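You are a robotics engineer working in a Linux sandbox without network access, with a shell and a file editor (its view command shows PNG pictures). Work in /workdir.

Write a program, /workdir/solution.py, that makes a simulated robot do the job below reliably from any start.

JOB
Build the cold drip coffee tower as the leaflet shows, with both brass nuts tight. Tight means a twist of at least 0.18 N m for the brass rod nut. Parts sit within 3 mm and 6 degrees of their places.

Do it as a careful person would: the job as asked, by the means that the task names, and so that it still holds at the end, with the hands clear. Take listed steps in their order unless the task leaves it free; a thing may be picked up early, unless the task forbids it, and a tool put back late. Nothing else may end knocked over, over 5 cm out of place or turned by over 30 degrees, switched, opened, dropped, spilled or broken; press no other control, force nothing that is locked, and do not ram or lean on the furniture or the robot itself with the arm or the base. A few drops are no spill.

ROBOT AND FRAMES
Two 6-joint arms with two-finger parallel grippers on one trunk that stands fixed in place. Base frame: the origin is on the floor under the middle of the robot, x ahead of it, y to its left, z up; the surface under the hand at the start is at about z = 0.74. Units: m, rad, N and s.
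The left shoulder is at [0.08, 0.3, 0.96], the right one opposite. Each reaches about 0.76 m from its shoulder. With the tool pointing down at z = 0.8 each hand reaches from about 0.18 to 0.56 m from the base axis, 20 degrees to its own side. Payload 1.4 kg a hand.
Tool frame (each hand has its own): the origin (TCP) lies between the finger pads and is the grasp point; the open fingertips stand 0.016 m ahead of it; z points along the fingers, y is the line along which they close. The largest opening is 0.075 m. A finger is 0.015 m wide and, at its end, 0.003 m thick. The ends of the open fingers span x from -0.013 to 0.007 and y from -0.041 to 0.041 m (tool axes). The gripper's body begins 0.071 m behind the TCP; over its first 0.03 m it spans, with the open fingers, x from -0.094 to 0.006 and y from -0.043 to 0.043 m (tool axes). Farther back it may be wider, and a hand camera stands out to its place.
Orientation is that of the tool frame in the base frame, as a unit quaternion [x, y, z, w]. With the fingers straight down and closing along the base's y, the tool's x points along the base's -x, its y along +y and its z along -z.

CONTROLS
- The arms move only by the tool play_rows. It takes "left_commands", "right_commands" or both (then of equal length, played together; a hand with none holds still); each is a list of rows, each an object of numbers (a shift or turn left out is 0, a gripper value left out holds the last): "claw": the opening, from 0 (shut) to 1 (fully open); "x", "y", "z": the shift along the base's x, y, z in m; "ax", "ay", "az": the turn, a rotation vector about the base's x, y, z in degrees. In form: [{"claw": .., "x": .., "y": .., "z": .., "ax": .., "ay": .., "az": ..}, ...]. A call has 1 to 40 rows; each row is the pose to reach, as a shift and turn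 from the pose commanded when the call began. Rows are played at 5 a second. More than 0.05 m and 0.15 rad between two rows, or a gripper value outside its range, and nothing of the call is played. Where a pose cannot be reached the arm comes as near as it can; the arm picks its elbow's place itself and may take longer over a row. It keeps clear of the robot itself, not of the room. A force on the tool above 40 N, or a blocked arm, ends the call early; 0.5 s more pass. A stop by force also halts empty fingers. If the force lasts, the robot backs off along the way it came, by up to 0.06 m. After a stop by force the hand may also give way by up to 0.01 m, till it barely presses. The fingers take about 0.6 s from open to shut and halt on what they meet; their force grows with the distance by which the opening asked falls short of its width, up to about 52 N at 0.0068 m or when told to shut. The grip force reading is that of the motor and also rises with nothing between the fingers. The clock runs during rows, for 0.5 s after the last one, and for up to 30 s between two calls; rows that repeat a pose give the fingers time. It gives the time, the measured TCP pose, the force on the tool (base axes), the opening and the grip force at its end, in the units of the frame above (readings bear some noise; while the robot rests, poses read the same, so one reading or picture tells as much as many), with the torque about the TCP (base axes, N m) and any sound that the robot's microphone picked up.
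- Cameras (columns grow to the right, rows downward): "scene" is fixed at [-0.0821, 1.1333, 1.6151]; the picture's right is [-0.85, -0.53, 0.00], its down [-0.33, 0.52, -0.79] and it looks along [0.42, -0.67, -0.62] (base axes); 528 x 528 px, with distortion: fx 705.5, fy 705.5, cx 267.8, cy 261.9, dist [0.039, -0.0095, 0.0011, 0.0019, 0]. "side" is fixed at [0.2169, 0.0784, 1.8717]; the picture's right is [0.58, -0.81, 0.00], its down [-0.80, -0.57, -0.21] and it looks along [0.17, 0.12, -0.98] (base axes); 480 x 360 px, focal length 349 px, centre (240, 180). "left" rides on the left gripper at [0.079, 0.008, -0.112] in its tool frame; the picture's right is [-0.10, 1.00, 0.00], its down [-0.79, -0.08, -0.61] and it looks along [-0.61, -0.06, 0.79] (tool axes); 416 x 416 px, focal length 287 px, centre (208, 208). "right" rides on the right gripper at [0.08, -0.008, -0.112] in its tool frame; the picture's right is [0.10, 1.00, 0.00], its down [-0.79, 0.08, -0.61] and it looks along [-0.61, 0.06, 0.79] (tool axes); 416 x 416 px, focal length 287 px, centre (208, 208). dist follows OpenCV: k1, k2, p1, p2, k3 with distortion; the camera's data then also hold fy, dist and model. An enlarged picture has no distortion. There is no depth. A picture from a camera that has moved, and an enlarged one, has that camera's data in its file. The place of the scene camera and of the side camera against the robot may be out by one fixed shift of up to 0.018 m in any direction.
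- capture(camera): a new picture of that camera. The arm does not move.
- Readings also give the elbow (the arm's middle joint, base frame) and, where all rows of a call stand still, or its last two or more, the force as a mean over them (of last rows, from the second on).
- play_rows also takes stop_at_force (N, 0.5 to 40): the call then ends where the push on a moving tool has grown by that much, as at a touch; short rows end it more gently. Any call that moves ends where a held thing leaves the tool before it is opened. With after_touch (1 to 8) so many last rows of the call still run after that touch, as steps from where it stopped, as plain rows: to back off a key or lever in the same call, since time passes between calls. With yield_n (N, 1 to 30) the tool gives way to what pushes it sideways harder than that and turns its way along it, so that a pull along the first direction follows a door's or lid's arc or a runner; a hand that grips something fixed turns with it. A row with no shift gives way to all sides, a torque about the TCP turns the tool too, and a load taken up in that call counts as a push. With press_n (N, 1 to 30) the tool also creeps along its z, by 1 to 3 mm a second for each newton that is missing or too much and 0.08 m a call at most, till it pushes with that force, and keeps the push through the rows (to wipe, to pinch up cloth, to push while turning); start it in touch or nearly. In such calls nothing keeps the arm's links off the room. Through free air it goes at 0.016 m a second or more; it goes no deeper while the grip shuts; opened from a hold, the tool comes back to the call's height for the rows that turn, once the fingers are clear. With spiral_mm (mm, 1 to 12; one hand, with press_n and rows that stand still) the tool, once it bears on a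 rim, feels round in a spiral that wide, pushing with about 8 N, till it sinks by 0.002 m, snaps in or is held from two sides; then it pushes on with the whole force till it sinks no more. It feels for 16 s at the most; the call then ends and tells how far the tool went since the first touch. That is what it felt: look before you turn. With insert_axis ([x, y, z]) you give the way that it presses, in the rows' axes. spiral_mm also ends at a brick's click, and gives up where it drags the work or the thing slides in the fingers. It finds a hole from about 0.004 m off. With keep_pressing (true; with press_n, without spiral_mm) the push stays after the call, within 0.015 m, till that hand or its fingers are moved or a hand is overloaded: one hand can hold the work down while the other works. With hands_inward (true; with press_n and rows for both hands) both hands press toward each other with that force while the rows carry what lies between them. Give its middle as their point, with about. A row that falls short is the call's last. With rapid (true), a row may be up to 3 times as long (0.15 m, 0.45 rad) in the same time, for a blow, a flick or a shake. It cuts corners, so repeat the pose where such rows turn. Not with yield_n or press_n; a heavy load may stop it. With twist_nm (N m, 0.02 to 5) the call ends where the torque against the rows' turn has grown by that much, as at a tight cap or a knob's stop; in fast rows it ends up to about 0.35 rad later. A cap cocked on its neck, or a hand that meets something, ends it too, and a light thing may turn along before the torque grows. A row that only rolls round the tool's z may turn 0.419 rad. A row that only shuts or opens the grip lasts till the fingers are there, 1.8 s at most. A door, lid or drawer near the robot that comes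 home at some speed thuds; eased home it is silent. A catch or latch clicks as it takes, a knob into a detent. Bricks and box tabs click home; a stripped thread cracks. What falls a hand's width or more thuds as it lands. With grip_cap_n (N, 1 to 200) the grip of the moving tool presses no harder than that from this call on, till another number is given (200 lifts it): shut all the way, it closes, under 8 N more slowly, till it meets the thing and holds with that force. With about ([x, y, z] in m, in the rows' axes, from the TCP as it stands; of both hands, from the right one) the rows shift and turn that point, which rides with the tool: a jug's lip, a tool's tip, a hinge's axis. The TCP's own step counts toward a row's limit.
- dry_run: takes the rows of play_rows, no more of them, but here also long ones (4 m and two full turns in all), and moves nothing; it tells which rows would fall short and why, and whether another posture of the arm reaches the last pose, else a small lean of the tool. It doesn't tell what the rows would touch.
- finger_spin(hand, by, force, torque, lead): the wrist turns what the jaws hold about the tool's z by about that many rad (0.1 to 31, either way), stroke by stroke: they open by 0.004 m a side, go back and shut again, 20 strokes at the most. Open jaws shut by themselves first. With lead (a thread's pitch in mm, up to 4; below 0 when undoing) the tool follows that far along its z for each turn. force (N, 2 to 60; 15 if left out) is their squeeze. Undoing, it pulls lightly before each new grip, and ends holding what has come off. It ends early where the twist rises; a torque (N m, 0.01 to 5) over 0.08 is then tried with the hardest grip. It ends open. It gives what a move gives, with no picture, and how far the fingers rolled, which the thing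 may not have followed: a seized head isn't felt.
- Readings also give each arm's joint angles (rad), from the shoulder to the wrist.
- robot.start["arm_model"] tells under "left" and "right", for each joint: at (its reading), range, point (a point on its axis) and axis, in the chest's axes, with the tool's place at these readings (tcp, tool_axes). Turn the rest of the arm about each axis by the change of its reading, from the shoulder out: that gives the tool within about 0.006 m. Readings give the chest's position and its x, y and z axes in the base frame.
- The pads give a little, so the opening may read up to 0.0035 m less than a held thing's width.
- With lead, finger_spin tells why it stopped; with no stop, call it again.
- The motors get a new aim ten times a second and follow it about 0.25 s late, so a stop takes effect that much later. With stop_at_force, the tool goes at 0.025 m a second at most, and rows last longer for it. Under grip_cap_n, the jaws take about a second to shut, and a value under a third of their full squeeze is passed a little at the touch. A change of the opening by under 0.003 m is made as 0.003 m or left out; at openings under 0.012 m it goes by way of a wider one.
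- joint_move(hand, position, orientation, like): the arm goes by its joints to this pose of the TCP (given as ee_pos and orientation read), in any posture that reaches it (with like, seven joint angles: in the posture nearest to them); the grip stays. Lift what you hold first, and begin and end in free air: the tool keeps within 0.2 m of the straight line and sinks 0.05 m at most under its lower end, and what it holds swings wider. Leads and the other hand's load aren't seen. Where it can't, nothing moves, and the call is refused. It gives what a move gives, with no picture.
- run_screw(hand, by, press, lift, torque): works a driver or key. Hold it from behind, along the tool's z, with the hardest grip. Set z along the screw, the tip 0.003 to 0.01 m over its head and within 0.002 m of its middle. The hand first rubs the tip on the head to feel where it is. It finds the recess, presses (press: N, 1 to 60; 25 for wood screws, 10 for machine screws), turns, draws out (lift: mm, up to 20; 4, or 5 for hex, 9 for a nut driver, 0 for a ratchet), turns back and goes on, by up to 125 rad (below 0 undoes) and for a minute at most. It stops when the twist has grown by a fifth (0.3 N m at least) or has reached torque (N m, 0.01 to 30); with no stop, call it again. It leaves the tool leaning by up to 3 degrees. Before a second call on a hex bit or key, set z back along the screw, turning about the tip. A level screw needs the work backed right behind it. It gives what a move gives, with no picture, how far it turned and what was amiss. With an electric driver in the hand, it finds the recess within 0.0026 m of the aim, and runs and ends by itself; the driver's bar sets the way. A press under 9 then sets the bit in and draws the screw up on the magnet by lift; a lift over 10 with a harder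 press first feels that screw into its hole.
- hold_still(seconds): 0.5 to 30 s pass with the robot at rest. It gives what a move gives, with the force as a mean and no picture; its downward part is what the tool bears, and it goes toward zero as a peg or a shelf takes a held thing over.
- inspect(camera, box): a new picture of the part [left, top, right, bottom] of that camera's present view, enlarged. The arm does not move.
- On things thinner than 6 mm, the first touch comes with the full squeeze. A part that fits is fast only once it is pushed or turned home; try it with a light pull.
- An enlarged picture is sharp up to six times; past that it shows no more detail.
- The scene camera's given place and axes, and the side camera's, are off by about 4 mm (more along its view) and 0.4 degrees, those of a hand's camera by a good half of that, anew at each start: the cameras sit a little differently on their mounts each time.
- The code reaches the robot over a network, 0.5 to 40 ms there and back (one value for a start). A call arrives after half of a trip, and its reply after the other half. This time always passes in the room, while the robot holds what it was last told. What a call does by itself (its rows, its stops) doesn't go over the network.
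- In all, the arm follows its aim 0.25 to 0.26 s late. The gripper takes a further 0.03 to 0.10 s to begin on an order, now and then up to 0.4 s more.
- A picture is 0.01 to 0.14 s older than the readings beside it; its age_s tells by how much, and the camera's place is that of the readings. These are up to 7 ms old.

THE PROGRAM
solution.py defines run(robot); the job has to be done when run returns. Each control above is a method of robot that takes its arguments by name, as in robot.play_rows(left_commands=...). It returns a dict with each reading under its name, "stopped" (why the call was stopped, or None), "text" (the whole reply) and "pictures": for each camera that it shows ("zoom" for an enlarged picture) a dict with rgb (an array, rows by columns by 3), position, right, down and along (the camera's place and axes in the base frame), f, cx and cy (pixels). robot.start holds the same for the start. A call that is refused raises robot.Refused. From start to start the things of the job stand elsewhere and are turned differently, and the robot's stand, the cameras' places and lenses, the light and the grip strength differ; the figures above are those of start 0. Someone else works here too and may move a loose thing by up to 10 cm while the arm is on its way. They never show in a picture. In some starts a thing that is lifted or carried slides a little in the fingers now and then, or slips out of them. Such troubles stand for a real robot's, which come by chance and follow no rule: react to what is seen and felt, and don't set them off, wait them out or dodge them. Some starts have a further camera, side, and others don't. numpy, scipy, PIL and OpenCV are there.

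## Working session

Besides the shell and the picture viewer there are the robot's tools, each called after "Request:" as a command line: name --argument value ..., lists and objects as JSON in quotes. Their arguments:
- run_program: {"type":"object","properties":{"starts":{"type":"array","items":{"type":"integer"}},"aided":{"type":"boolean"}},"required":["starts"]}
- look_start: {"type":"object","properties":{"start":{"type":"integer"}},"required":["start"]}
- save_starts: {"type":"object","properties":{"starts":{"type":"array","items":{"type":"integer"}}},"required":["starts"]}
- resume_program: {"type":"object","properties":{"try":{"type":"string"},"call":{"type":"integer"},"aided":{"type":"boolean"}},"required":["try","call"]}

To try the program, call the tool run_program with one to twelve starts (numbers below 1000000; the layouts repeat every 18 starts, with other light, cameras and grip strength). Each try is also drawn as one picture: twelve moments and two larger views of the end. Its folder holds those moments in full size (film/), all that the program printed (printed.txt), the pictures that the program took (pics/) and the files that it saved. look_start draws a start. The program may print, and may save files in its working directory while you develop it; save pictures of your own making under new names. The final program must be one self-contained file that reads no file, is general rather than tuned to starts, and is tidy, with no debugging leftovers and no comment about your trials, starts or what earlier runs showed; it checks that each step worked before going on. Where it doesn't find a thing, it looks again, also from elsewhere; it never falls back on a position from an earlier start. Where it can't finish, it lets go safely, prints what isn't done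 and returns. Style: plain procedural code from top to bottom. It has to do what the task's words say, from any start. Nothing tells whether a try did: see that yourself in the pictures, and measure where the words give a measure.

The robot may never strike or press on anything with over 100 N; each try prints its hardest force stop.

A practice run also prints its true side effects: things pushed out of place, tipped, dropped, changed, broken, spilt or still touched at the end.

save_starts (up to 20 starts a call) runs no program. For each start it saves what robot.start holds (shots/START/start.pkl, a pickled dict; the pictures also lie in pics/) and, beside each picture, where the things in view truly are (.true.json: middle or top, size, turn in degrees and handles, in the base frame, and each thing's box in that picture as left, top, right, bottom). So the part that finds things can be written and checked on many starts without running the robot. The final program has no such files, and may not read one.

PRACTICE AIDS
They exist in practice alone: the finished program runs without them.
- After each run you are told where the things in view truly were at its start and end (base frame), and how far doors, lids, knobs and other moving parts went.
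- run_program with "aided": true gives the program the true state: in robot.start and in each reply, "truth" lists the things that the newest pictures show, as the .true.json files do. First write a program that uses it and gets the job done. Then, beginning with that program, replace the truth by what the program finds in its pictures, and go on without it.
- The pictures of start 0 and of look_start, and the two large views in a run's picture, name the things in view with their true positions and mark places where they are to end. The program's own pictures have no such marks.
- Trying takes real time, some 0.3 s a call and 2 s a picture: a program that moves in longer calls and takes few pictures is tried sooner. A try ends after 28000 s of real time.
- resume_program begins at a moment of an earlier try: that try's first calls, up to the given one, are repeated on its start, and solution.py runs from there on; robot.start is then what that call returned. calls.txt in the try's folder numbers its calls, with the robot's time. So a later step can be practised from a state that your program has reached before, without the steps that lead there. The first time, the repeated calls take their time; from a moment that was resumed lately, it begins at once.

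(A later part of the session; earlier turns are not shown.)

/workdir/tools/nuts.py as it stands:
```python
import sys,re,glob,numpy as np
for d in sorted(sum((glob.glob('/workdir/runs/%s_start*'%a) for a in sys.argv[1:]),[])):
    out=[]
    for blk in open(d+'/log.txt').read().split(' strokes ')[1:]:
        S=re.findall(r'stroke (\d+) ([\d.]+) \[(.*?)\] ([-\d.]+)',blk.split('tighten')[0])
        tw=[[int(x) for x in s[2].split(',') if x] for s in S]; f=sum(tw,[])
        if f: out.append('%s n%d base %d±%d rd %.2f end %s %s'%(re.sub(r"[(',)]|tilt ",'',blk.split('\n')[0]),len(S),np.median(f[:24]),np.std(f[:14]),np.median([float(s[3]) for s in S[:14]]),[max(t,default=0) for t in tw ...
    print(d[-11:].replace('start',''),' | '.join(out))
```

Request:
run_program --starts '[300,301,302,303,304,305,306,307]'

```text
start 300: the program ran to its end; ended at 2081 s after 1214 calls; force stops 0; side effects: none; picture: runs/039_start300/film.png
truly, at the start (base frame, m): cork mat middle [0.58, -0.062, 0.744], turned -151.0 degrees; red banded beaker middle [0.541, -0.534, 0.772], turned 66.0 degrees; long wooden spindle middle [0.332, 0.265, 0.784], turned -89.0 degrees; short wooden spindle middle [0.358, 0.168, 0.771], turned -119.0 degrees; wooden yoke middle [0.516, 0.179, 0.745], turned 103.0 degrees; long wooden spindle middle [0.575, -0.163, 0.784], turned 37.0 degrees; short wooden spindle middle [0.298, -0.285, 0.771], turned -162.0 degrees; wooden yoke middle [0.423, -0.245, 0.745], turned -103.0 degrees; green banded grounds cup middle [0.442, 0.33, 0.768], turned -71.0 degrees; blue banded water flask middle [0.7, 0.225, 0.783], turned 103.0 degrees; steel stem sieve middle [0.256, -0.175, 0.761], turned -64.0 degrees; white drip spreader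 middle [0.548, -0.259, 0.747], turned 69.0 degrees; blue drip valve middle [0.578, -0.362, 0.792], turned 73.0 degrees; wooden flask lid middle [0.566, 0.368, 0.747], turned 20.0 degrees; brass rod nut middle [0.308, -0.06, 0.748], turned 9.0 degrees; brass rod nut middle [0.303, 0.113, 0.748], turned 117.0 degrees
truly, at the end (base frame, m): cork mat middle [0.455, -0.04, 0.764], turned 164.0 degrees; red banded beaker middle [0.455, -0.039, 0.801], turned 72.0 degrees; long wooden spindle middle [0.453, 0.03, 0.804], turned -114.0 degrees; short wooden spindle middle [0.453, 0.03, 0.889], turned -126.0 degrees; wooden yoke middle [0.453, -0.04, 0.853], turned 91.0 degrees; long wooden spindle middle [0.455, -0.11, 0.804], turned 46.0 degrees; short wooden spindle middle [0.454, -0.109, 0.889], turned -148.0 degrees; wooden yoke middle [0.453, -0.039, 0.925], turned -89.0 degrees; green banded grounds cup middle [0.453, -0.039, 0.87], turned -136.0 degrees; blue banded water flask middle [0.453, -0.04, 0.957], turned 69.0 degrees; steel stem sieve middle [0.452, -0.038, 0.867], turned -23.0 degrees; white drip spreader middle [0.451, -0.039, 0.899], turned 87.0 degrees; blue drip valve middle [0.453, -0.041, 0.97], turned 110.0 degrees; wooden flask lid middle [0.454, -0.04, 1.001], turned -28.0 degrees; brass rod nut middle [0.455, -0.11, 0.938], turned -15.0 degrees; brass rod nut middle [0.453, 0.03, 0.938], turned 93.0 degrees
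step 15 1214  2081 end real 2977 cpu 283 mem 340

start 301: the program ran to its end; ended at 2106 s after 1246 calls; force stops 0; side effects: none; picture: runs/039_start301/film.png
truly, at the start (base frame, m): cork mat middle [0.337, 0.055, 0.744], turned 102.0 degrees; red banded beaker middle [0.396, -0.216, 0.772], turned 11.0 degrees; long wooden spindle middle [0.607, 0.333, 0.784], turned -41.0 degrees; short wooden spindle middle [0.585, 0.27, 0.771], turned 85.0 degrees; wooden yoke middle [0.376, 0.338, 0.745], turned 111.0 degrees; long wooden spindle middle [0.733, -0.379, 0.784], turned -98.0 degrees; short wooden spindle middle [0.632, -0.189, 0.771], turned -105.0 degrees; wooden yoke middle [0.493, -0.35, 0.745], turned -91.0 degrees; green banded grounds cup middle [0.418, 0.155, 0.768], turned -20.0 degrees; blue banded water flask middle [0.516, 0.349, 0.783], turned 132.0 degrees; steel stem sieve middle [0.612, -0.042, 0.761], turned 11.0 degrees; white drip spreader middle [0.387, -0.482, 0.747], turned 136.0 degrees; blue drip valve middle [0.347, -0.371, 0.792], turned 46.0 degrees; wooden flask lid middle [0.612, 0.495, 0.747], turned -73.0 degrees; brass rod nut middle [0.315, 0.175, 0.748], turned -150.0 degrees; brass rod nut middle [0.413, -0.078, 0.748], turned -99.0 degrees
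truly, at the end (base frame, m): cork mat middle [0.506, 0.01, 0.764], turned 59.0 degrees; red banded beaker middle [0.507, 0.011, 0.801], turned -6.0 degrees; long wooden spindle middle [0.507, 0.08, 0.804], turned -71.0 degrees; short wooden spindle middle [0.507, 0.081, 0.889], turned 67.0 degrees; wooden yoke middle [0.506, 0.01, 0.853], turned 90.0 degrees; long wooden spindle middle [0.506, -0.06, 0.804], turned -64.0 degrees; short wooden spindle middle [0.506, -0.059, 0.889], turned -83.0 degrees; wooden yoke middle [0.505, 0.01, 0.925], turned -90.0 degrees; green banded grounds cup middle [0.505, 0.01, 0.87], turned -75.0 degrees; blue banded water flask middle [0.506, 0.01, 0.957], turned 94.0 degrees; steel stem sieve middle [0.505, 0.009, 0.867], turned -3.0 degrees; white drip spreader middle [0.504, 0.009, 0.899], turned -159.0 degrees; blue drip valve middle [0.507, 0.009, 0.97], turned 80.0 degrees; wooden flask lid middle [0.506, 0.011, 1.001], turned -122.0 degrees; brass rod nut middle [0.506, 0.08, 0.938], turned -165.0 degrees; brass rod nut middle [0.506, -0.06, 0.938], turned -94.0 degrees
step 15 1246  2106 end real 2918 cpu 248 mem 335

start 302: the program ran to its end; ended at 2103 s after 1241 calls; force stops 0; side effects: none; picture: runs/039_start302/film.png
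truly, at the start (base frame, m): cork mat middle [0.362, 0.116, 0.744], turned 126.0 degrees; red banded beaker middle [0.589, -0.051, 0.772], turned -153.0 degrees; long wooden spindle middle [0.369, 0.337, 0.784], turned -155.0 degrees; short wooden spindle middle [0.464, 0.357, 0.771], turned 17.0 degrees; wooden yoke middle [0.5, 0.203, 0.745], turned -83.0 degrees; long wooden spindle middle [0.346, -0.295, 0.784], turned 2.0 degrees; short wooden spindle middle [0.433, -0.324, 0.771], turned -67.0 degrees; wooden yoke middle [0.487, -0.472, 0.745], turned -103.0 degrees; green banded grounds cup middle [0.344, 0.24, 0.768], turned -160.0 degrees; blue banded water flask middle [0.614, 0.25, 0.783], turned -153.0 degrees; steel stem sieve middle [0.461, -0.222, 0.761], turned -111.0 degrees; white drip spreader middle [0.292, -0.217, 0.747], turned -77.0 degrees; blue drip valve middle [0.514, -0.292, 0.792], turned 5.0 degrees; wooden flask lid middle [0.58, 0.043, 0.747], turned -32.0 degrees; brass rod nut middle [0.386, -0.239, 0.748], turned -132.0 degrees; brass rod nut middle [0.543, -0.234, 0.748], turned -35.0 degrees
truly, at the end (base frame, m): cork mat middle [0.454, -0.041, 0.764], turned 83.0 degrees; red banded beaker middle [0.454, -0.039, 0.801], turned 173.0 degrees; long wooden spindle middle [0.453, 0.03, 0.804], turned -160.0 degrees; short wooden spindle middle [0.453, 0.03, 0.889], turned -22.0 degrees; wooden yoke middle [0.454, -0.04, 0.925], turned -90.0 degrees; long wooden spindle middle [0.454, -0.11, 0.804], turned 25.0 degrees; short wooden spindle middle [0.454, -0.11, 0.889], turned -43.0 degrees; wooden yoke middle [0.453, -0.04, 0.853], turned -90.0 degrees; green banded grounds cup middle [0.453, -0.04, 0.87], turned 137.0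 degrees; blue banded water flask middle [0.453, -0.04, 0.957], turned 170.0 degrees; steel stem sieve middle [0.453, -0.04, 0.867], turned -92.0 degrees; white drip spreader middle [0.453, -0.04, 0.899], turned -61.0 degrees; blue drip valve middle [0.454, -0.039, 0.97], turned 43.0 degrees; wooden flask lid middle [0.453, -0.039, 1.001], turned -46.0 degrees; brass rod nut middle [0.454, -0.11, 0.938], turned -113.0 degrees; brass rod nut middle [0.454, 0.03, 0.938], turned 34.0 degrees
step 15 1241  2104 end real 3027 cpu 325 mem 351

start 303: the program ran to its end; ended at 3351 s after 2169 calls; force stops 0; side effects: none; picture: runs/039_start303/film.png
truly, at the start (base frame, m): cork mat middle [0.77, 0.404, 0.744], turned -161.0 degrees; red banded beaker middle [0.677, -0.45, 0.772], turned -125.0 degrees; long wooden spindle middle [0.709, 0.175, 0.784], turned 0.0 degrees; short wooden spindle middle [0.535, 0.412, 0.771], turned 174.0 degrees; wooden yoke middle [0.593, 0.262, 0.745], turned 94.0 degrees; long wooden spindle middle [0.535, -0.334, 0.784], turned 172.0 degrees; short wooden spindle middle [0.46, -0.352, 0.771], turned 43.0 degrees; wooden yoke middle [0.643, -0.205, 0.745], turned 75.0 degrees; green banded grounds cup middle [0.485, -0.043, 0.768], turned -122.0 degrees; blue banded water flask middle [0.476, 0.093, 0.783], turned -175.0 degrees; steel stem sieve middle [0.472, -0.163, 0.761], turned -13.0 degrees; white drip spreader middle [0.473, -0.249, 0.747], turned 142.0 degrees; blue drip valve middle [0.567, -0.453, 0.792], turned 54.0 degrees; wooden flask lid middle [0.455, 0.281, 0.747], turned -123.0 degrees; brass rod nut middle [0.715, 0.119, 0.748], turned 5.0 degrees; brass rod nut middle [0.469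, 0.167, 0.748], turned 84.0 degrees
truly, at the end (base frame, m): cork mat middle [0.569, 0.01, 0.764], turned 159.0 degrees; red banded beaker middle [0.569, 0.01, 0.801], turned -142.0 degrees; long wooden spindle middle [0.602, 0.073, 0.804], turned -29.0 degrees; short wooden spindle middle [0.602, 0.073, 0.889], turned 118.0 degrees; wooden yoke middle [0.569, 0.011, 0.853], turned 61.0 degrees; long wooden spindle middle [0.535, -0.051, 0.804], turned 166.0 degrees; short wooden spindle middle [0.536, -0.051, 0.889], turned 50.0 degrees; wooden yoke middle [0.569, 0.011, 0.925], turned 62.0 degrees; green banded grounds cup middle [0.568, 0.012, 0.87], turned -111.0 degrees; blue banded water flask middle [0.568, 0.01, 0.957], turned -178.0 degrees; steel stem sieve middle [0.568, 0.011, 0.867], turned -21.0 degrees; white drip spreader middle [0.569, 0.012, 0.899], turned 136.0 degrees; blue drip valve middle [0.567, 0.01, 0.97], turned 91.0 degrees; wooden flask lid middle [0.568, 0.01, 1.001], turned -151.0 degrees; brass rod nut middle [0.535, -0.051, 0.938], turned -100.0 degrees; brass rod nut middle [0.602, 0.072, 0.938], turned -48.0 degrees
step 15 2169  3351 end real 4558 cpu 537 mem 395

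start 304: the program ran to its end; ended at 2178 s after 1315 calls; force stops 0; side effects: none; picture: runs/039_start304/film.png
truly, at the start (base frame, m): cork mat middle [0.311, -0.039, 0.744], turned 128.0 degrees; red banded beaker middle [0.339, -0.219, 0.772], turned -36.0 degrees; long wooden spindle middle [0.744, 0.217, 0.784], turned -127.0 degrees; short wooden spindle middle [0.556, 0.032, 0.771], turned -30.0 degrees; wooden yoke middle [0.517, 0.194, 0.745], turned 70.0 degrees; long wooden spindle middle [0.553, -0.059, 0.784], turned 128.0 degrees; short wooden spindle middle [0.514, -0.244, 0.771], turned -119.0 degrees; wooden yoke middle [0.33, -0.431, 0.745], turned -42.0 degrees; green banded grounds cup middle [0.356, 0.213, 0.768], turned 146.0 degrees; blue banded water flask middle [0.667, 0.203, 0.783], turned 145.0 degrees; steel stem sieve middle [0.468, -0.524, 0.761], turned -10.0 degrees; white drip spreader middle [0.668, -0.446, 0.747], turned 99.0 degrees; blue drip valve middle [0.525, -0.395, 0.792], turned -156.0 degrees; wooden flask lid middle [0.372, 0.065, 0.747], turned -2.0 degrees; brass rod nut middle [0.479, 0.058, 0.748], turned 167.0 degrees; brass rod nut middle [0.34, -0.141, 0.748], turned 27.0 degrees
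truly, at the end (base frame, m): cork mat middle [0.438, -0.094, 0.764], turned 79.0 degrees; red banded beaker middle [0.439, -0.095, 0.801], turned -67.0 degrees; long wooden spindle middle [0.454, -0.027, 0.804], turned -168.0 degrees; short wooden spindle middle [0.453, -0.027, 0.889], turned -48.0 degrees; wooden yoke middle [0.438, -0.095, 0.925], turned 77.0 degrees; long wooden spindle middle [0.423, -0.163, 0.804], turned 124.0 degrees; short wooden spindle middle [0.422, -0.163, 0.889], turned -116.0 degrees; wooden yoke middle [0.438, -0.095, 0.853], turned 77.0 degrees; green banded grounds cup middle [0.438, -0.095, 0.87], turned 75.0 degrees; blue banded water flask middle [0.437, -0.094, 0.957], turned 102.0 degrees; steel stem sieve middle [0.438, -0.095, 0.867], turned 41.0 degrees; white drip spreader middle [0.438, -0.096, 0.899], turned 105.0 degrees; blue drip valve middle [0.438, -0.093, 0.97], turned -116.0 degrees; wooden flask lid middle [0.437, -0.093, 1.001], turned -20.0 degrees; brass rod nut middle [0.454, -0.027, 0.938], turned 83.0 degrees; brass rod nut middle [0.423, -0.163, 0.938], turned 26.0 degrees
step 15 1315  2178 end real 3175 cpu 326 mem 341

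start 305: the program ran to its end; ended at 2162 s after 1364 calls; force stops 0; side effects: none; picture: runs/039_start305/film.png
truly, at the start (base frame, m): cork mat middle [0.262, -0.058, 0.744], turned 57.0 degrees; red banded beaker middle [0.312, -0.517, 0.772], turned -81.0 degrees; long wooden spindle middle [0.524, 0.028, 0.784], turned -34.0 degrees; short wooden spindle middle [0.767, 0.141, 0.771], turned -174.0 degrees; wooden yoke middle [0.424, 0.068, 0.745], turned -94.0 degrees; long wooden spindle middle [0.635, -0.262, 0.784], turned 98.0 degrees; short wooden spindle middle [0.488, -0.435, 0.771], turned 35.0 degrees; wooden yoke middle [0.579, -0.594, 0.745], turned 57.0 degrees; green banded grounds cup middle [0.395, 0.287, 0.768], turned -109.0 degrees; blue banded water flask middle [0.621, 0.067, 0.783], turned 75.0 degrees; steel stem sieve middle [0.357, -0.25, 0.761], turned -59.0 degrees; white drip spreader middle [0.397, -0.463, 0.747], turned -2.0 degrees; blue drip valve middle [0.585, -0.079, 0.792], turned -19.0 degrees; wooden flask lid middle [0.499, 0.286, 0.747], turned -93.0 degrees; brass rod nut middle [0.373, -0.385, 0.748], turned -132.0 degrees; brass rod nut middle [0.548, -0.218, 0.748], turned 55.0 degrees
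truly, at the end (base frame, m): cork mat middle [0.453, -0.14, 0.764], turned 21.0 degrees; red banded beaker middle [0.454, -0.139, 0.801], turned -33.0 degrees; long wooden spindle middle [0.453, -0.07, 0.804], turned -52.0 degrees; short wooden spindle middle [0.453, -0.07, 0.889], turned 160.0 degrees; wooden yoke middle [0.453, -0.14, 0.853], turned -90.0 degrees; long wooden spindle middle [0.454, -0.21, 0.804], turned 107.0 degrees; short wooden spindle middle [0.454, -0.21, 0.889], turned 71.0 degrees; wooden yoke middle [0.453, -0.14, 0.925], turned 90.0 degrees; green banded grounds cup middle [0.453, -0.139, 0.87], turned -161.0 degrees; blue banded water flask middle [0.453, -0.139, 0.957], turned 53.0 degrees; steel stem sieve middle [0.453, -0.139, 0.867], turned -52.0 degrees; white drip spreader middle [0.454, -0.139, 0.899], turned 46.0 degrees; blue drip valve middle [0.452, -0.14, 0.97], turned -54.0 degrees; wooden flask lid middle [0.453, -0.14, 1.001], turned -145.0 degrees; brass rod nut middle [0.454, -0.21, 0.938], turned -102.0 degrees; brass rod nut middle [0.454, -0.07, 0.938], turned 57.0 degrees
step 15 1364  2162 end real 3112 cpu 335 mem 344

start 306: the program ran to its end; ended at 2100 s after 1250 calls; force stops 0; side effects: none; picture: runs/039_start306/film.png
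truly, at the start (base frame, m): cork mat middle [0.546, 0.322, 0.744], turned -111.0 degrees; red banded beaker middle [0.597, -0.145, 0.772], turned 15.0 degrees; long wooden spindle middle [0.659, 0.527, 0.784], turned -102.0 degrees; short wooden spindle middle [0.592, 0.489, 0.771], turned -59.0 degrees; wooden yoke middle [0.51, 0.418, 0.745], turned 2.0 degrees; long wooden spindle middle [0.565, 0.009, 0.784], turned 18.0 degrees; short wooden spindle middle [0.462, -0.238, 0.771], turned -68.0 degrees; wooden yoke middle [0.368, -0.077, 0.745], turned 49.0 degrees; green banded grounds cup middle [0.317, 0.277, 0.768], turned -31.0 degrees; blue banded water flask middle [0.413, 0.587, 0.783], turned -97.0 degrees; steel stem sieve middle [0.248, 0.128, 0.761], turned 31.0 degrees; white drip spreader middle [0.363, -0.332, 0.747], turned 176.0 degrees; blue drip valve middle [0.585, 0.192, 0.792], turned 74.0 degrees; wooden flask lid middle [0.337, 0.438, 0.747], turned -150.0 degrees; brass rod nut middle [0.405, 0.319, 0.748], turned 169.0 degrees; brass rod nut middle [0.31, 0.134, 0.748], turned -83.0 degrees
truly, at the end (base frame, m): cork mat middle [0.454, 0.16, 0.764], turned -116.0 degrees; red banded beaker middle [0.454, 0.159, 0.801], turned 56.0 degrees; long wooden spindle middle [0.454, 0.23, 0.804], turned -125.0 degrees; short wooden spindle middle [0.454, 0.23, 0.889], turned -81.0 degrees; wooden yoke middle [0.453, 0.16, 0.853], turned -90.0 degrees; long wooden spindle middle [0.455, 0.089, 0.804], turned 25.0 degrees; short wooden spindle middle [0.454, 0.089, 0.889], turned -35.0 degrees; wooden yoke middle [0.454, 0.16, 0.925], turned 90.0 degrees; green banded grounds cup middle [0.454, 0.16, 0.87], turned -103.0 degrees; blue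 banded water flask middle [0.454, 0.161, 0.957], turned -161.0 degrees; steel stem sieve middle [0.454, 0.16, 0.867], turned 90.0 degrees; white drip spreader middle [0.454, 0.16, 0.899], turned -82.0 degrees; blue drip valve middle [0.455, 0.16, 0.97], turned 93.0 degrees; wooden flask lid middle [0.454, 0.16, 1.001], turned 163.0 degrees; brass rod nut middle [0.454, 0.23, 0.938], turned 166.0 degrees; brass rod nut middle [0.455, 0.09, 0.938], turned -56.0 degrees
step 15 1250  2100 end real 2795 cpu 258 mem 331

start 307: the program ran to its end; ended at 2133 s after 1215 calls; force stops 0; side effects: none; picture: runs/039_start307/film.png
truly, at the start (base frame, m): cork mat middle [0.338, -0.002, 0.744], turned -73.0 degrees; red banded beaker middle [0.508, -0.578, 0.772], turned -11.0 degrees; long wooden spindle middle [0.629, 0.201, 0.784], turned -93.0 degrees; short wooden spindle middle [0.491, 0.235, 0.771], turned 106.0 degrees; wooden yoke middle [0.543, 0.064, 0.745], turned -78.0 degrees; long wooden spindle middle [0.786, -0.529, 0.784], turned -64.0 degrees; short wooden spindle middle [0.59, -0.482, 0.771], turned -74.0 degrees; wooden yoke middle [0.391, -0.327, 0.745], turned -158.0 degrees; green banded grounds cup middle [0.413, 0.125, 0.768], turned 120.0 degrees; blue banded water flask middle [0.689, 0.15, 0.783], turned -176.0 degrees; steel stem sieve middle [0.553, -0.289, 0.761], turned -153.0 degrees; white drip spreader middle [0.615, -0.41, 0.747], turned -120.0 degrees; blue drip valve middle [0.417, -0.617, 0.792], turned 126.0 degrees; wooden flask lid middle [0.32, 0.24, 0.747], turned 85.0 degrees; brass rod nut middle [0.592, -0.091, 0.748], turned 45.0 degrees; brass rod nut middle [0.427, 0.0, 0.748], turned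 -1.0 degrees
truly, at the end (base frame, m): cork mat middle [0.504, -0.14, 0.764], turned -121.0 degrees; red banded beaker middle [0.505, -0.139, 0.801], turned 19.0 degrees; long wooden spindle middle [0.504, -0.07, 0.804], turned -156.0 degrees; short wooden spindle middle [0.504, -0.07, 0.889], turned 70.0 degrees; wooden yoke middle [0.503, -0.14, 0.853], turned -90.0 degrees; long wooden spindle middle [0.504, -0.211, 0.804], turned -58.0 degrees; short wooden spindle middle [0.504, -0.211, 0.889], turned -55.0 degrees; wooden yoke middle [0.503, -0.14, 0.925], turned -90.0 degrees; green banded grounds cup middle [0.502, -0.14, 0.87], turned 71.0 degrees; blue banded water flask middle [0.503, -0.14, 0.957], turned 153.0 degrees; steel stem sieve middle [0.501, -0.14, 0.867], turned -134.0 degrees; white drip spreader middle [0.502, -0.141, 0.899], turned -72.0 degrees; blue drip valve middle [0.505, -0.139, 0.97], turned -174.0 degrees; wooden flask lid middle [0.504, -0.139, 1.001], turned 36.0 degrees; brass rod nut middle [0.504, -0.21, 0.938], turned 39.0 degrees; brass rod nut middle [0.504, -0.07, 0.938], turned -7.0 degrees
step 15 1215  2133 end real 3012 cpu 261 mem 339
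```

```bash
cd /workdir && ls runs/039_start300 | grep -v "^[ov][0-9]" | tr '\n' ' '; echo; for s in 300 307 301; do echo == $s; awk '/==== STEP 4/,/==== STEP 8/' runs/039_start$s/log.txt | grep -E "refit (yoke|cup|sieve|spreader)|lower|seated|STEP" | cut -c1-110; grep -E "OFF|NUDGE" runs/039_start$s/log.txt; done; cat runs/039_*/printed.txt | grep -v ^step; python3 tools/nuts.py 039 | cut -c1-200
```

```text
calls.txt film film.png log.txt moves.pkl pics printed.txt solution.py state00.pkl state01.pkl state02.pkl state03.pkl state04.pkl state05.pkl state06.pkl state07.pkl state08.pkl state09.pkl state10.pkl state11.pkl state12.pkl state13.pkl state14.pkl state15.pkl state16.pkl 
== 300
 283   505 ==== STEP 4 ('yoke', 'base', 0, 108, 200, 200) real 579
 290   526  refit yoke 2 [220.4 -60.7   0. ] lean [0. 0.] yaw 13.2 moved [ 0.2 -0.4  0.   0.   0.  -0. ] le 0.
 292   529  refit yoke 1 [220.2 -60.4   0. ] lean [0. 0.] yaw 13.2 moved [-0.4 -0.2  0.   0.   0.  -0. ] le 0.
 304   548  refit yoke 2 [ -0.3   1.1 214.5] lean [-0.5 -1.4] yaw -0.4 moved [ 1.3 -1.3  0.  -0.1  0.5 -0.2] l
 310   552  refit yoke 2 [ -0.3   0.7 205.9] lean [1.3 1.3] yaw -0.2 moved [-0.7 -0.3  0.5 -0.9 -0.7 -0.3] le 
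 317   564  lower True 7 [ 0.7  2.1 29.5  0.3  0.5  0.2] F [-2.7, 1.9, 1.6]
 323   568  refit yoke 2 [  0.1   0.5 108.3] lean [-0.1 -0.2] yaw -0.1 moved [-0.6  0.1  0.3  0.1  0.2 -0.4] l
 323   568 seated True
 323   568 ==== STEP 5 ('cup', 'yoke', 0, 102, 118, 118) real 647
 329   585  refit cup 2 [372.7  14.4   0. ] lean [0. 0.] yaw -90.3 moved [-0.2  0.3  0.   0.   0.   0. ] le 0.
 331   587  refit cup 1 [372.2  13.5   0. ] lean [0. 0.] yaw -90.3 moved [ 0.9 -0.5  0.   0.   0.   0. ] le 0.
 341   607  refit cup 2 [ -0.3   2.4 136.7] lean [-0.9  0.1] yaw -156.0 moved [-0.2 -0.8  0.7  0.4 -0.4 -0. ] 
 346   612  refit cup 2 [ -2.    0.4 125.5] lean [1.  0.1] yaw -156.1 moved [-0.8 -0.7  0.1  0.  -0.   0. ] le
 351   616  refit cup 2 [ -1.1  -0.5 125.2] lean [0.8 0.4] yaw -156.0 moved [ 0.   0.2 -0.3  0.  -0.1 -0. ] le
 357   625  lower True 6 [-1.9  0.9  1.   0.5  1.2 -0. ] F [-7.7, 5.5, 1.8]
 363   629  refit cup 2 [  0.9   1.6 103.2] lean [0.1 0. ] yaw -156.0 moved [-1.3  1.   1.2 -0.  -0.  -0. ] le
 363   629 seated True
 363   629 ==== STEP 6 ('sieve', 'cup', 0, 105.5, 121, 158) real 709
 368   644  refit sieve 2 [-136.1  200.2    0. ] lean [0. 0.] yaw -90.3 moved [-0.5  0.4  0.   0.   0.   0. ] 
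 370   646  refit sieve 1 [-138.6  199.7    0. ] lean [0. 0.] yaw -90.3 moved [ 0.5 -2.4  0.   0.   0.   0. ] 
 383   668  refit sieve 2 [  6.6  -0.8 179.3] lean [2.7 1.5] yaw -47.9 moved [-2.4  0.2  3.  -3.1 -1.2  0. ] l
 389   674  refit sieve 2 [  1.9   0.3 164.1] lean [0.1 1.7] yaw -47.6 moved [ 0.7  0.8  0.3 -0.3 -0.6 -0. ] l
 397   682  refit sieve 2 [ -1.1   2.2 167.9] lean [ 1.  -0.1] yaw -48.0 moved [-1.4 -1.6 -0.6 -0.5  1.  -0. ]
 401   685  refit sieve 2 [  0.9   0.7 168. ] lean [0.4 0.1] yaw -48.3 moved [-0.   0.2  0.1  0.   0.2  0. ] l
 411   700  lower True 4 [0.6 1.4 4.  0.7 0.5 0. ] F [-8.2, 7.5, 1.2]
 417   704  refit sieve 2 [  1.9   0.3 106.2] lean [1.7 0.8] yaw -48.0 moved [ 1.2  0.3  0.7 -1.7 -0.8 -0. ] l
 417   704 seated True
 417   704 ==== STEP 7 ('spreader', 'cup', 0, 152, 158, 158) real 785
 424   725  refit spreader 2 [-220.5  -95.     0. ] lean [0. 0.] yaw -90.3 moved [-0.1  0.2  0.   0.   0.   0.
 426   728  refit spreader 1 [-220.   -94.4    0. ] lean [0. 0.] yaw -90.3 moved [-0.6  0.5  0.   0.   0.   0.
 437   749  refit spreader 2 [  2.9  -0.4 182.9] lean [1.6 0.4] yaw -71.3 moved [ 0.3  0.3  0.4 -1.7 -0.1  0. 
 446   758  refit spreader 2 [  2.5  -0.  162.8] lean [-1.2 -0.7] yaw -72.1 moved [-0.1 -0.2 -1.6  1.   1.5 -0
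 448   762  lower True 2 [-0.6 -0.4  0.1  0.5  1.8 -0.1] F [-3.1, -1.8, 0.2]
 455   766  refit spreader 2 [  1.6   1.3 152. ] lean [ 0.7 -0.4] yaw -72.1 moved [-0.6 -0.4 -0.  -0.7  0.4  0
 455   766 seated True
 455   766 ==== STEP 8 ('short', 'base', 1, 118, 200, 200) real 836
1196  2048  OFF flask 2 [ 1.3 -0.1] true None None lag [-2, -7]
1202  2056  OFF cup 2 [-1.3  1.2] true None None lag [1, -12]
1208  2065  OFF beaker 2 [0.9 0.6] true None None lag [-11, 9]
== 307
 297   520 ==== STEP 4 ('yoke', 'base', 0, 108, 200, 200) real 534
 303   540  refit yoke 2 [204.4 -37.4   0. ] lean [0. 0.] yaw 12.3 moved [ 0.  -0.6  0.   0.   0.   0.2] le 0.
 305   543  refit yoke 1 [204.6 -37.3   0. ] lean [0. 0.] yaw 12.1 moved [-0.2  0.2  0.   0.   0.  -0.2] le 0.
 314   558  refit yoke 2 [  5.  130.7  32.4] lean [-0.2  0.3] yaw -22.5 moved [-0.6 -1.4 -0.4  0.1 -0.3 -0. ] 
 318   561  refit yoke 2 [  1.1 128.6  23.6] lean [0.9 0.2] yaw -22.4 moved [-0.  -0.2 -0.2  0.  -0.1 -0.1] le
 320   565  lower True 2 [-2.3  2.3  1.8  0.7  0.  -0.1] F [-1.3, 3.7, 2.5]
 331   589  refit yoke 2 [  8.3 131.    0. ] lean [0. 0.] yaw -22.4 moved [1.4 1.4 0.  0.  0.  0.1] ri 0.98/0.
 333   592  refit yoke 1 [  8.2 130.8   0. ] lean [0. 0.] yaw -22.4 moved [ 0.2 -0.1  0.   0.   0.   0.1] ri 0
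 346   612  refit yoke 2 [  0.1  -0.9 220.6] lean [-0.2 -0.2] yaw 0.4 moved [0.9 0.  0.3 0.1 0.3 0. ] le 0.96/
 357   623  refit yoke 2 [ -1.   -0.7 207.2] lean [0.  0.9] yaw -0.1 moved [ 0.1 -0.6  0.3  0.  -0.   0. ] le 
 362   626  refit yoke 2 [  0.3  -0.2 207.4] lean [-0.3  0.8] yaw 0.0 moved [-0.2  0.3 -0.   0.   0.1  0. ] le
 372   642  lower True 10 [-0.8 -0.4  0.9 -0.   0.4 -0.3] F [-1.4, -0.5, 3.4]
 379   647  refit yoke 2 [  0.2   0.8 108.2] lean [-0.1  0.1] yaw 0.1 moved [-0.9 -0.   0.2  0.1 -0.1  0.3] le
 379   647 seated True
 379   647 ==== STEP 5 ('cup', 'yoke', 0, 102, 118, 118) real 650
 386   664  refit cup 1 [268.   92.6   0. ] lean [0. 0.] yaw -90.0 moved [-0.   0.1  0.   0.   0.   0. ] ri 0.
 388   666  refit cup 1 [267.5  92.2   0. ] lean [0. 0.] yaw -90.0 moved [ 0.3 -0.5  0.   0.   0.   0. ] ri 0.
 399   688  refit cup 2 [  1.    2.4 136.5] lean [ 0.3 -0.4] yaw -137.4 moved [-0.7  1.   0.3 -0.3 -0.   0. ] 
 404   692  refit cup 2 [  0.8  -0.5 123.8] lean [-0.3  0.7] yaw -138.2 moved [-0.1  0.2  0.8  0.  -0.   0. ] 
 411   703  lower True 7 [-1.2  0.4  1.7 -0.6  1.3  0. ] F [-4.1, -1.1, 4.4]
 417   707  refit cup 2 [ -0.1   2.  103.3] lean [ 0.1 -0. ] yaw -138.0 moved [-1.4 -0.1  1.3 -0.1  0.   0. ] 
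 417   707 seated True
 417   707 ==== STEP 6 ('sieve', 'cup', 0, 105.5, 121, 158) real 712
 423   725  refit sieve 2 [-149.2  -49.     0. ] lean [0. 0.] yaw -90.0 moved [0.4 0.4 0.  0.  0.  0. ] ri 0.7
 425   727  refit sieve 1 [-149.5  -50.2    0. ] lean [0. 0.] yaw -90.0 moved [ 1.1 -0.2  0.   0.   0.   0. ] 
 440   753  refit sieve 2 [  1.2   3.4 178.2] lean [ 0.  -0.4] yaw -71.3 moved [-1.8 -0.2  1.  -0.1  0.2 -0. ]
 445   757  refit sieve 2 [  1.3   0.  166.7] lean [0.2 0.7] yaw -72.2 moved [-0.   0.5  0.7 -0.5  0.1 -0. ] l
 456   775  lower True 6 [-2.1 -0.2  2.1 -0.5  1.4  0.2] F [-3.6, -1.2, 4.8]
 462   778  refit sieve 2 [ -0.    2.1 106.3] lean [0.6 1.1] yaw -71.8 moved [-0.7  0.1  0.8 -0.6 -1.1 -0. ] l
 462   778 seated True
 462   778 ==== STEP 7 ('spreader', 'cup', 0, 152, 158, 158) real 784
 468   795  refit spreader 2 [-271.7 -110.6    0. ] lean [0. 0.] yaw -90.1 moved [0.1 0.5 0.  0.  0.  0. ] ri 
 470   797  refit spreader 1 [-271.5 -110.9    0. ] lean [0. 0.] yaw -90.1 moved [0.2 0.2 0.  0.  0.  0. ] ri 
 480   819  refit spreader 2 [  3.5   4.2 176.3] lean [-0.3 -0.8] yaw -41.9 moved [-1.1  1.5  0.2  0.2  0.2  0
 487   826  refit spreader 2 [  1.8   1.  165.4] lean [-1.8  0.8] yaw -41.8 moved [-0.2  0.4  0.1  1.1 -0.1 -0
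 492   831  refit spreader 2 [ -0.2   0.3 165.2] lean [-0.9  0.9] yaw -41.8 moved [ 0.2 -0.8 -0.3  0.  -0.  -0
 495   836  lower True 3 [-1.5  0.1  0.9 -0.4  0.5 -0.5] F [-5.8, -2.1, 0.9]
 501   840  refit spreader 2 [ -0.5   3.  152.1] lean [ 0.1 -1.2] yaw -42.5 moved [-1.5 -0.7  0.1 -0.1  1.2 -0
 501   840 seated True
 501   840 ==== STEP 8 ('short', 'base', 1, 118, 200, 200) real 842
1199  2101  OFF flask 2 [-1.2  0.2] true None None lag [-2, -14]
1204  2109  OFF cup 2 [-1.4 -0.2] true None None lag [4, 4]
1209  2117  OFF beaker 2 [0.9 0.8] true None None lag [8, -8]
== 301
 280   475 ==== STEP 4 ('yoke', 'base', 0, 108, 200, 200) real 510
 287   490  refit yoke 2 [329.4 129.1   0. ] lean [0. 0.] yaw 20.6 moved [ 0.2 -0.2  0.   0.   0.  -0.1] le 0.
 289   492  refit yoke 1 [330.7 130.9   0. ] lean [0. 0.] yaw 20.7 moved [-1.8  1.3  0.   0.   0.   0.1] le 0.
 303   515  refit yoke 2 [ -2.1   1.1 219.8] lean [ 0.2 -1.2] yaw 0.4 moved [ 2.1 -1.9 -0.4  0.1  0.5  0.2] le
 309   519  refit yoke 2 [ -0.2   0.1 206.7] lean [1.1 1.3] yaw -0.0 moved [-0.5  0.   0.3 -0.8 -0.5  0.1] le 
 316   532  lower True 7 [-0.3  1.1 29.8  0.5  0.3 -0.3] F [-2.1, 2.4, 2.1]
 323   536  refit yoke 2 [  0.7   0.2 108.2] lean [-0.2  0. ] yaw -0.2 moved [-0.1  0.6  0.2  0.2 -0.  -0. ] l
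 323   536 seated True
 323   536 ==== STEP 5 ('cup', 'yoke', 0, 102, 118, 118) real 569
 329   554  refit cup 2 [146.8  88.    0. ] lean [0. 0.] yaw -89.6 moved [-0.3  0.1  0.   0.   0.   0. ] ri 0.
 331   556  refit cup 1 [147.5  87.3   0. ] lean [0. 0.] yaw -89.6 moved [0.6 0.5 0.  0.  0.  0. ] ri 0.91/1.0
 342   578  refit cup 2 [  0.1   7.  128.7] lean [ 0.9 -2.1] yaw -143.2 moved [-1.3  1.8 -1.1  0.1  0.6  0. ] 
 359   598  refit cup 2 [  0.9  -1.  124.7] lean [-0.6  1.6] yaw -144.1 moved [ 0.  -0.6  0.7 -0.  -0.6 -0. ] 
 365   607  lower True 6 [-1.9 -1.4  1.  -0.8  0.1  0. ] F [-6.8, -5.3, 1.5]
 371   611  refit cup 2 [ -0.9   1.6 103.3] lean [-0.  -0.2] yaw -144.0 moved [-1.5 -1.4  1.3  0.   0.2 -0. ] 
 371   611 seated True
 371   611 ==== STEP 6 ('sieve', 'cup', 0, 105.5, 121, 158) real 647
 377   628  refit sieve 2 [ -51.4 -108.     0. ] lean [0. 0.] yaw -89.6 moved [0.  0.5 0.  0.  0.  0. ] ri 0.8
 379   630  refit sieve 1 [ -50.5 -111.1    0. ] lean [0. 0.] yaw -89.6 moved [3.  0.8 0.  0.  0.  0. ] ri 0.9
 395   656  refit sieve 2 [ -4.3   3.  179.5] lean [ 0.3 -0.5] yaw -102.5 moved [-3.6 -1.8  1.  -0.3  0.5  0. 
 404   665  refit sieve 2 [ -0.8   1.1 167. ] lean [-4.2 -1.7] yaw -102.0 moved [-0.1 -0.1  1.3  3.7  2.4  0. 
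 414   676  refit sieve 2 [  2.1   2.3 167.4] lean [-1.2  0.8] yaw -101.9 moved [-1.6  2.   0.1  0.7 -0.1 -0. 
 421   682  refit sieve 2 [ -0.6   0.5 167.8] lean [-0.2  1.2] yaw -102.0 moved [-0.   0.1 -0.1 -0.3  0.   0. 
 425   690  lower True 2 [-2.1  0.1  7.3 -0.1  0.9 -0.3] F [-3.2, -1.6, 1.5]
 431   694  refit sieve 2 [ -1.7   1.8 106.3] lean [-0.2  0. ] yaw -102.4 moved [-0.7 -0.9  0.8  0.2 -0.  -0. 
 431   694 seated True
 431   694 ==== STEP 7 ('spreader', 'cup', 0, 152, 158, 158) real 721
 438   713  refit spreader 2 [-495.2  117.7    0. ] lean [0. 0.] yaw -89.6 moved [ 0. -0.  0.  0.  0.  0.] ri 
 440   715  refit spreader 1 [-495.5  118.1    0. ] lean [0. 0.] yaw -89.6 moved [-0.4 -0.3  0.   0.   0.   0.
 451   735  refit spreader 2 [  2.5   2.3 176.2] lean [-0.3 -0.8] yaw -24.1 moved [ 0.1  0.8 -0.2  0.3  0.4  0
 457   741  refit spreader 2 [  0.5   1.  163.9] lean [-0.4 -0.2] yaw -24.0 moved [-0.8  0.8  0.   0.   1.   0
 465   749  refit spreader 2 [ -0.9   0.3 164. ] lean [-0.2 -0.3] yaw -24.2 moved [-0.1  0.1  0.2  0.3  0.3  0
 470   756  lower False 5 [-0.1 -0.1  2.6 -0.2  1.1 -0.1] F [-7.1, -4.6, 2.8]
 475   760  refit spreader 2 [ -4.5   1.5 169.1] lean [ 0.7 -0.6] yaw -23.8 moved [ 1.  -1.8 -0.8  0.3 -0.2  0
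 481   766  refit spreader 2 [  0.4   1.  163.4] lean [-0.2 -0. ] yaw -24.1 moved [-0.3  0.4  0.3 -0.1  0.4 -0
 484   771  lower True 3 [-1.2  0.5 -0.1 -0.4  1.1 -0.1] F [-5.0, -3.8, 2.9]
 490   775  refit spreader 2 [ -0.6   1.8 151.8] lean [-0.2 -0.8] yaw -24.1 moved [-0.9  0.1 -0.2  0.2  0.8 -0
 490   775 seated True
 490   775 ==== STEP 8 ('short', 'base', 1, 118, 200, 200) real 803
1228  2074  OFF flask 2 [-0.4  0.1] true None None lag [17, 5]
1234  2082  OFF cup 2 [-0.9 -0.4] true None None lag [-9, -15]
1240  2090  OFF beaker 2 [1.1 0.6] true None None lag [8, 10]
39_300 left 32 96 n26 base 8±2 rd 0.11 end [43, 25, 46] 0.56 | right 25 120 n19 base 3±1 rd 0.08 end [6, 30, 34] 0.41
39_301 left 39 96 n24 base 7±1 rd 0.10 end [12, 35, 34] 0.37 | right 39 96 n24 base 7±2 rd 0.10 end [12, 34, 34] 0.35
39_302 left 32 96 n24 base 7±2 rd 0.10 end [7, 35, 38] 0.49 | right 25 120 n19 base 6±2 rd 0.08 end [10, 33, 36] 0.41
39_303 left 52 72 n30 base 7±2 rd 0.11 end [8, 5, 0] 0.05 | left 56 72 n3 base 29±8 rd 0.39 end [31, 33, 29] 0.36 | right 52 96 n26 base 13±2 rd 0.13 end [24, 51, 54] 0.64
39_304 right 32 96 n27 base 6±3 rd 0.08 end [24, 41, 22] 0.26 | right 32 120 n2 base 35±11 rd 0.48 end [42, 35] 0.41 | right 18 120 n19 base 6±2 rd 0.08 end [8, 37, 45] 0.53
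39_305 right 25 96 n24 base 5±2 rd 0.07 end [10, 37, 34] 0.42 | right 18 120 n19 base 4±1 rd 0.09 end [6, 35, 42] 0.52
39_306 left 18 120 n20 base 3±1 rd 0.06 end [21, 34, 42] 0.52 | left 25 120 n19 base 5±2 rd 0.07 end [7, 34, 36] 0.44
39_307 right 39 96 n24 base 6±1 rd 0.07 end [13, 33, 35] 0.42 | right 25 96 n24 base 5±1 rd 0.06 end [7, 37, 36] 0.46
```

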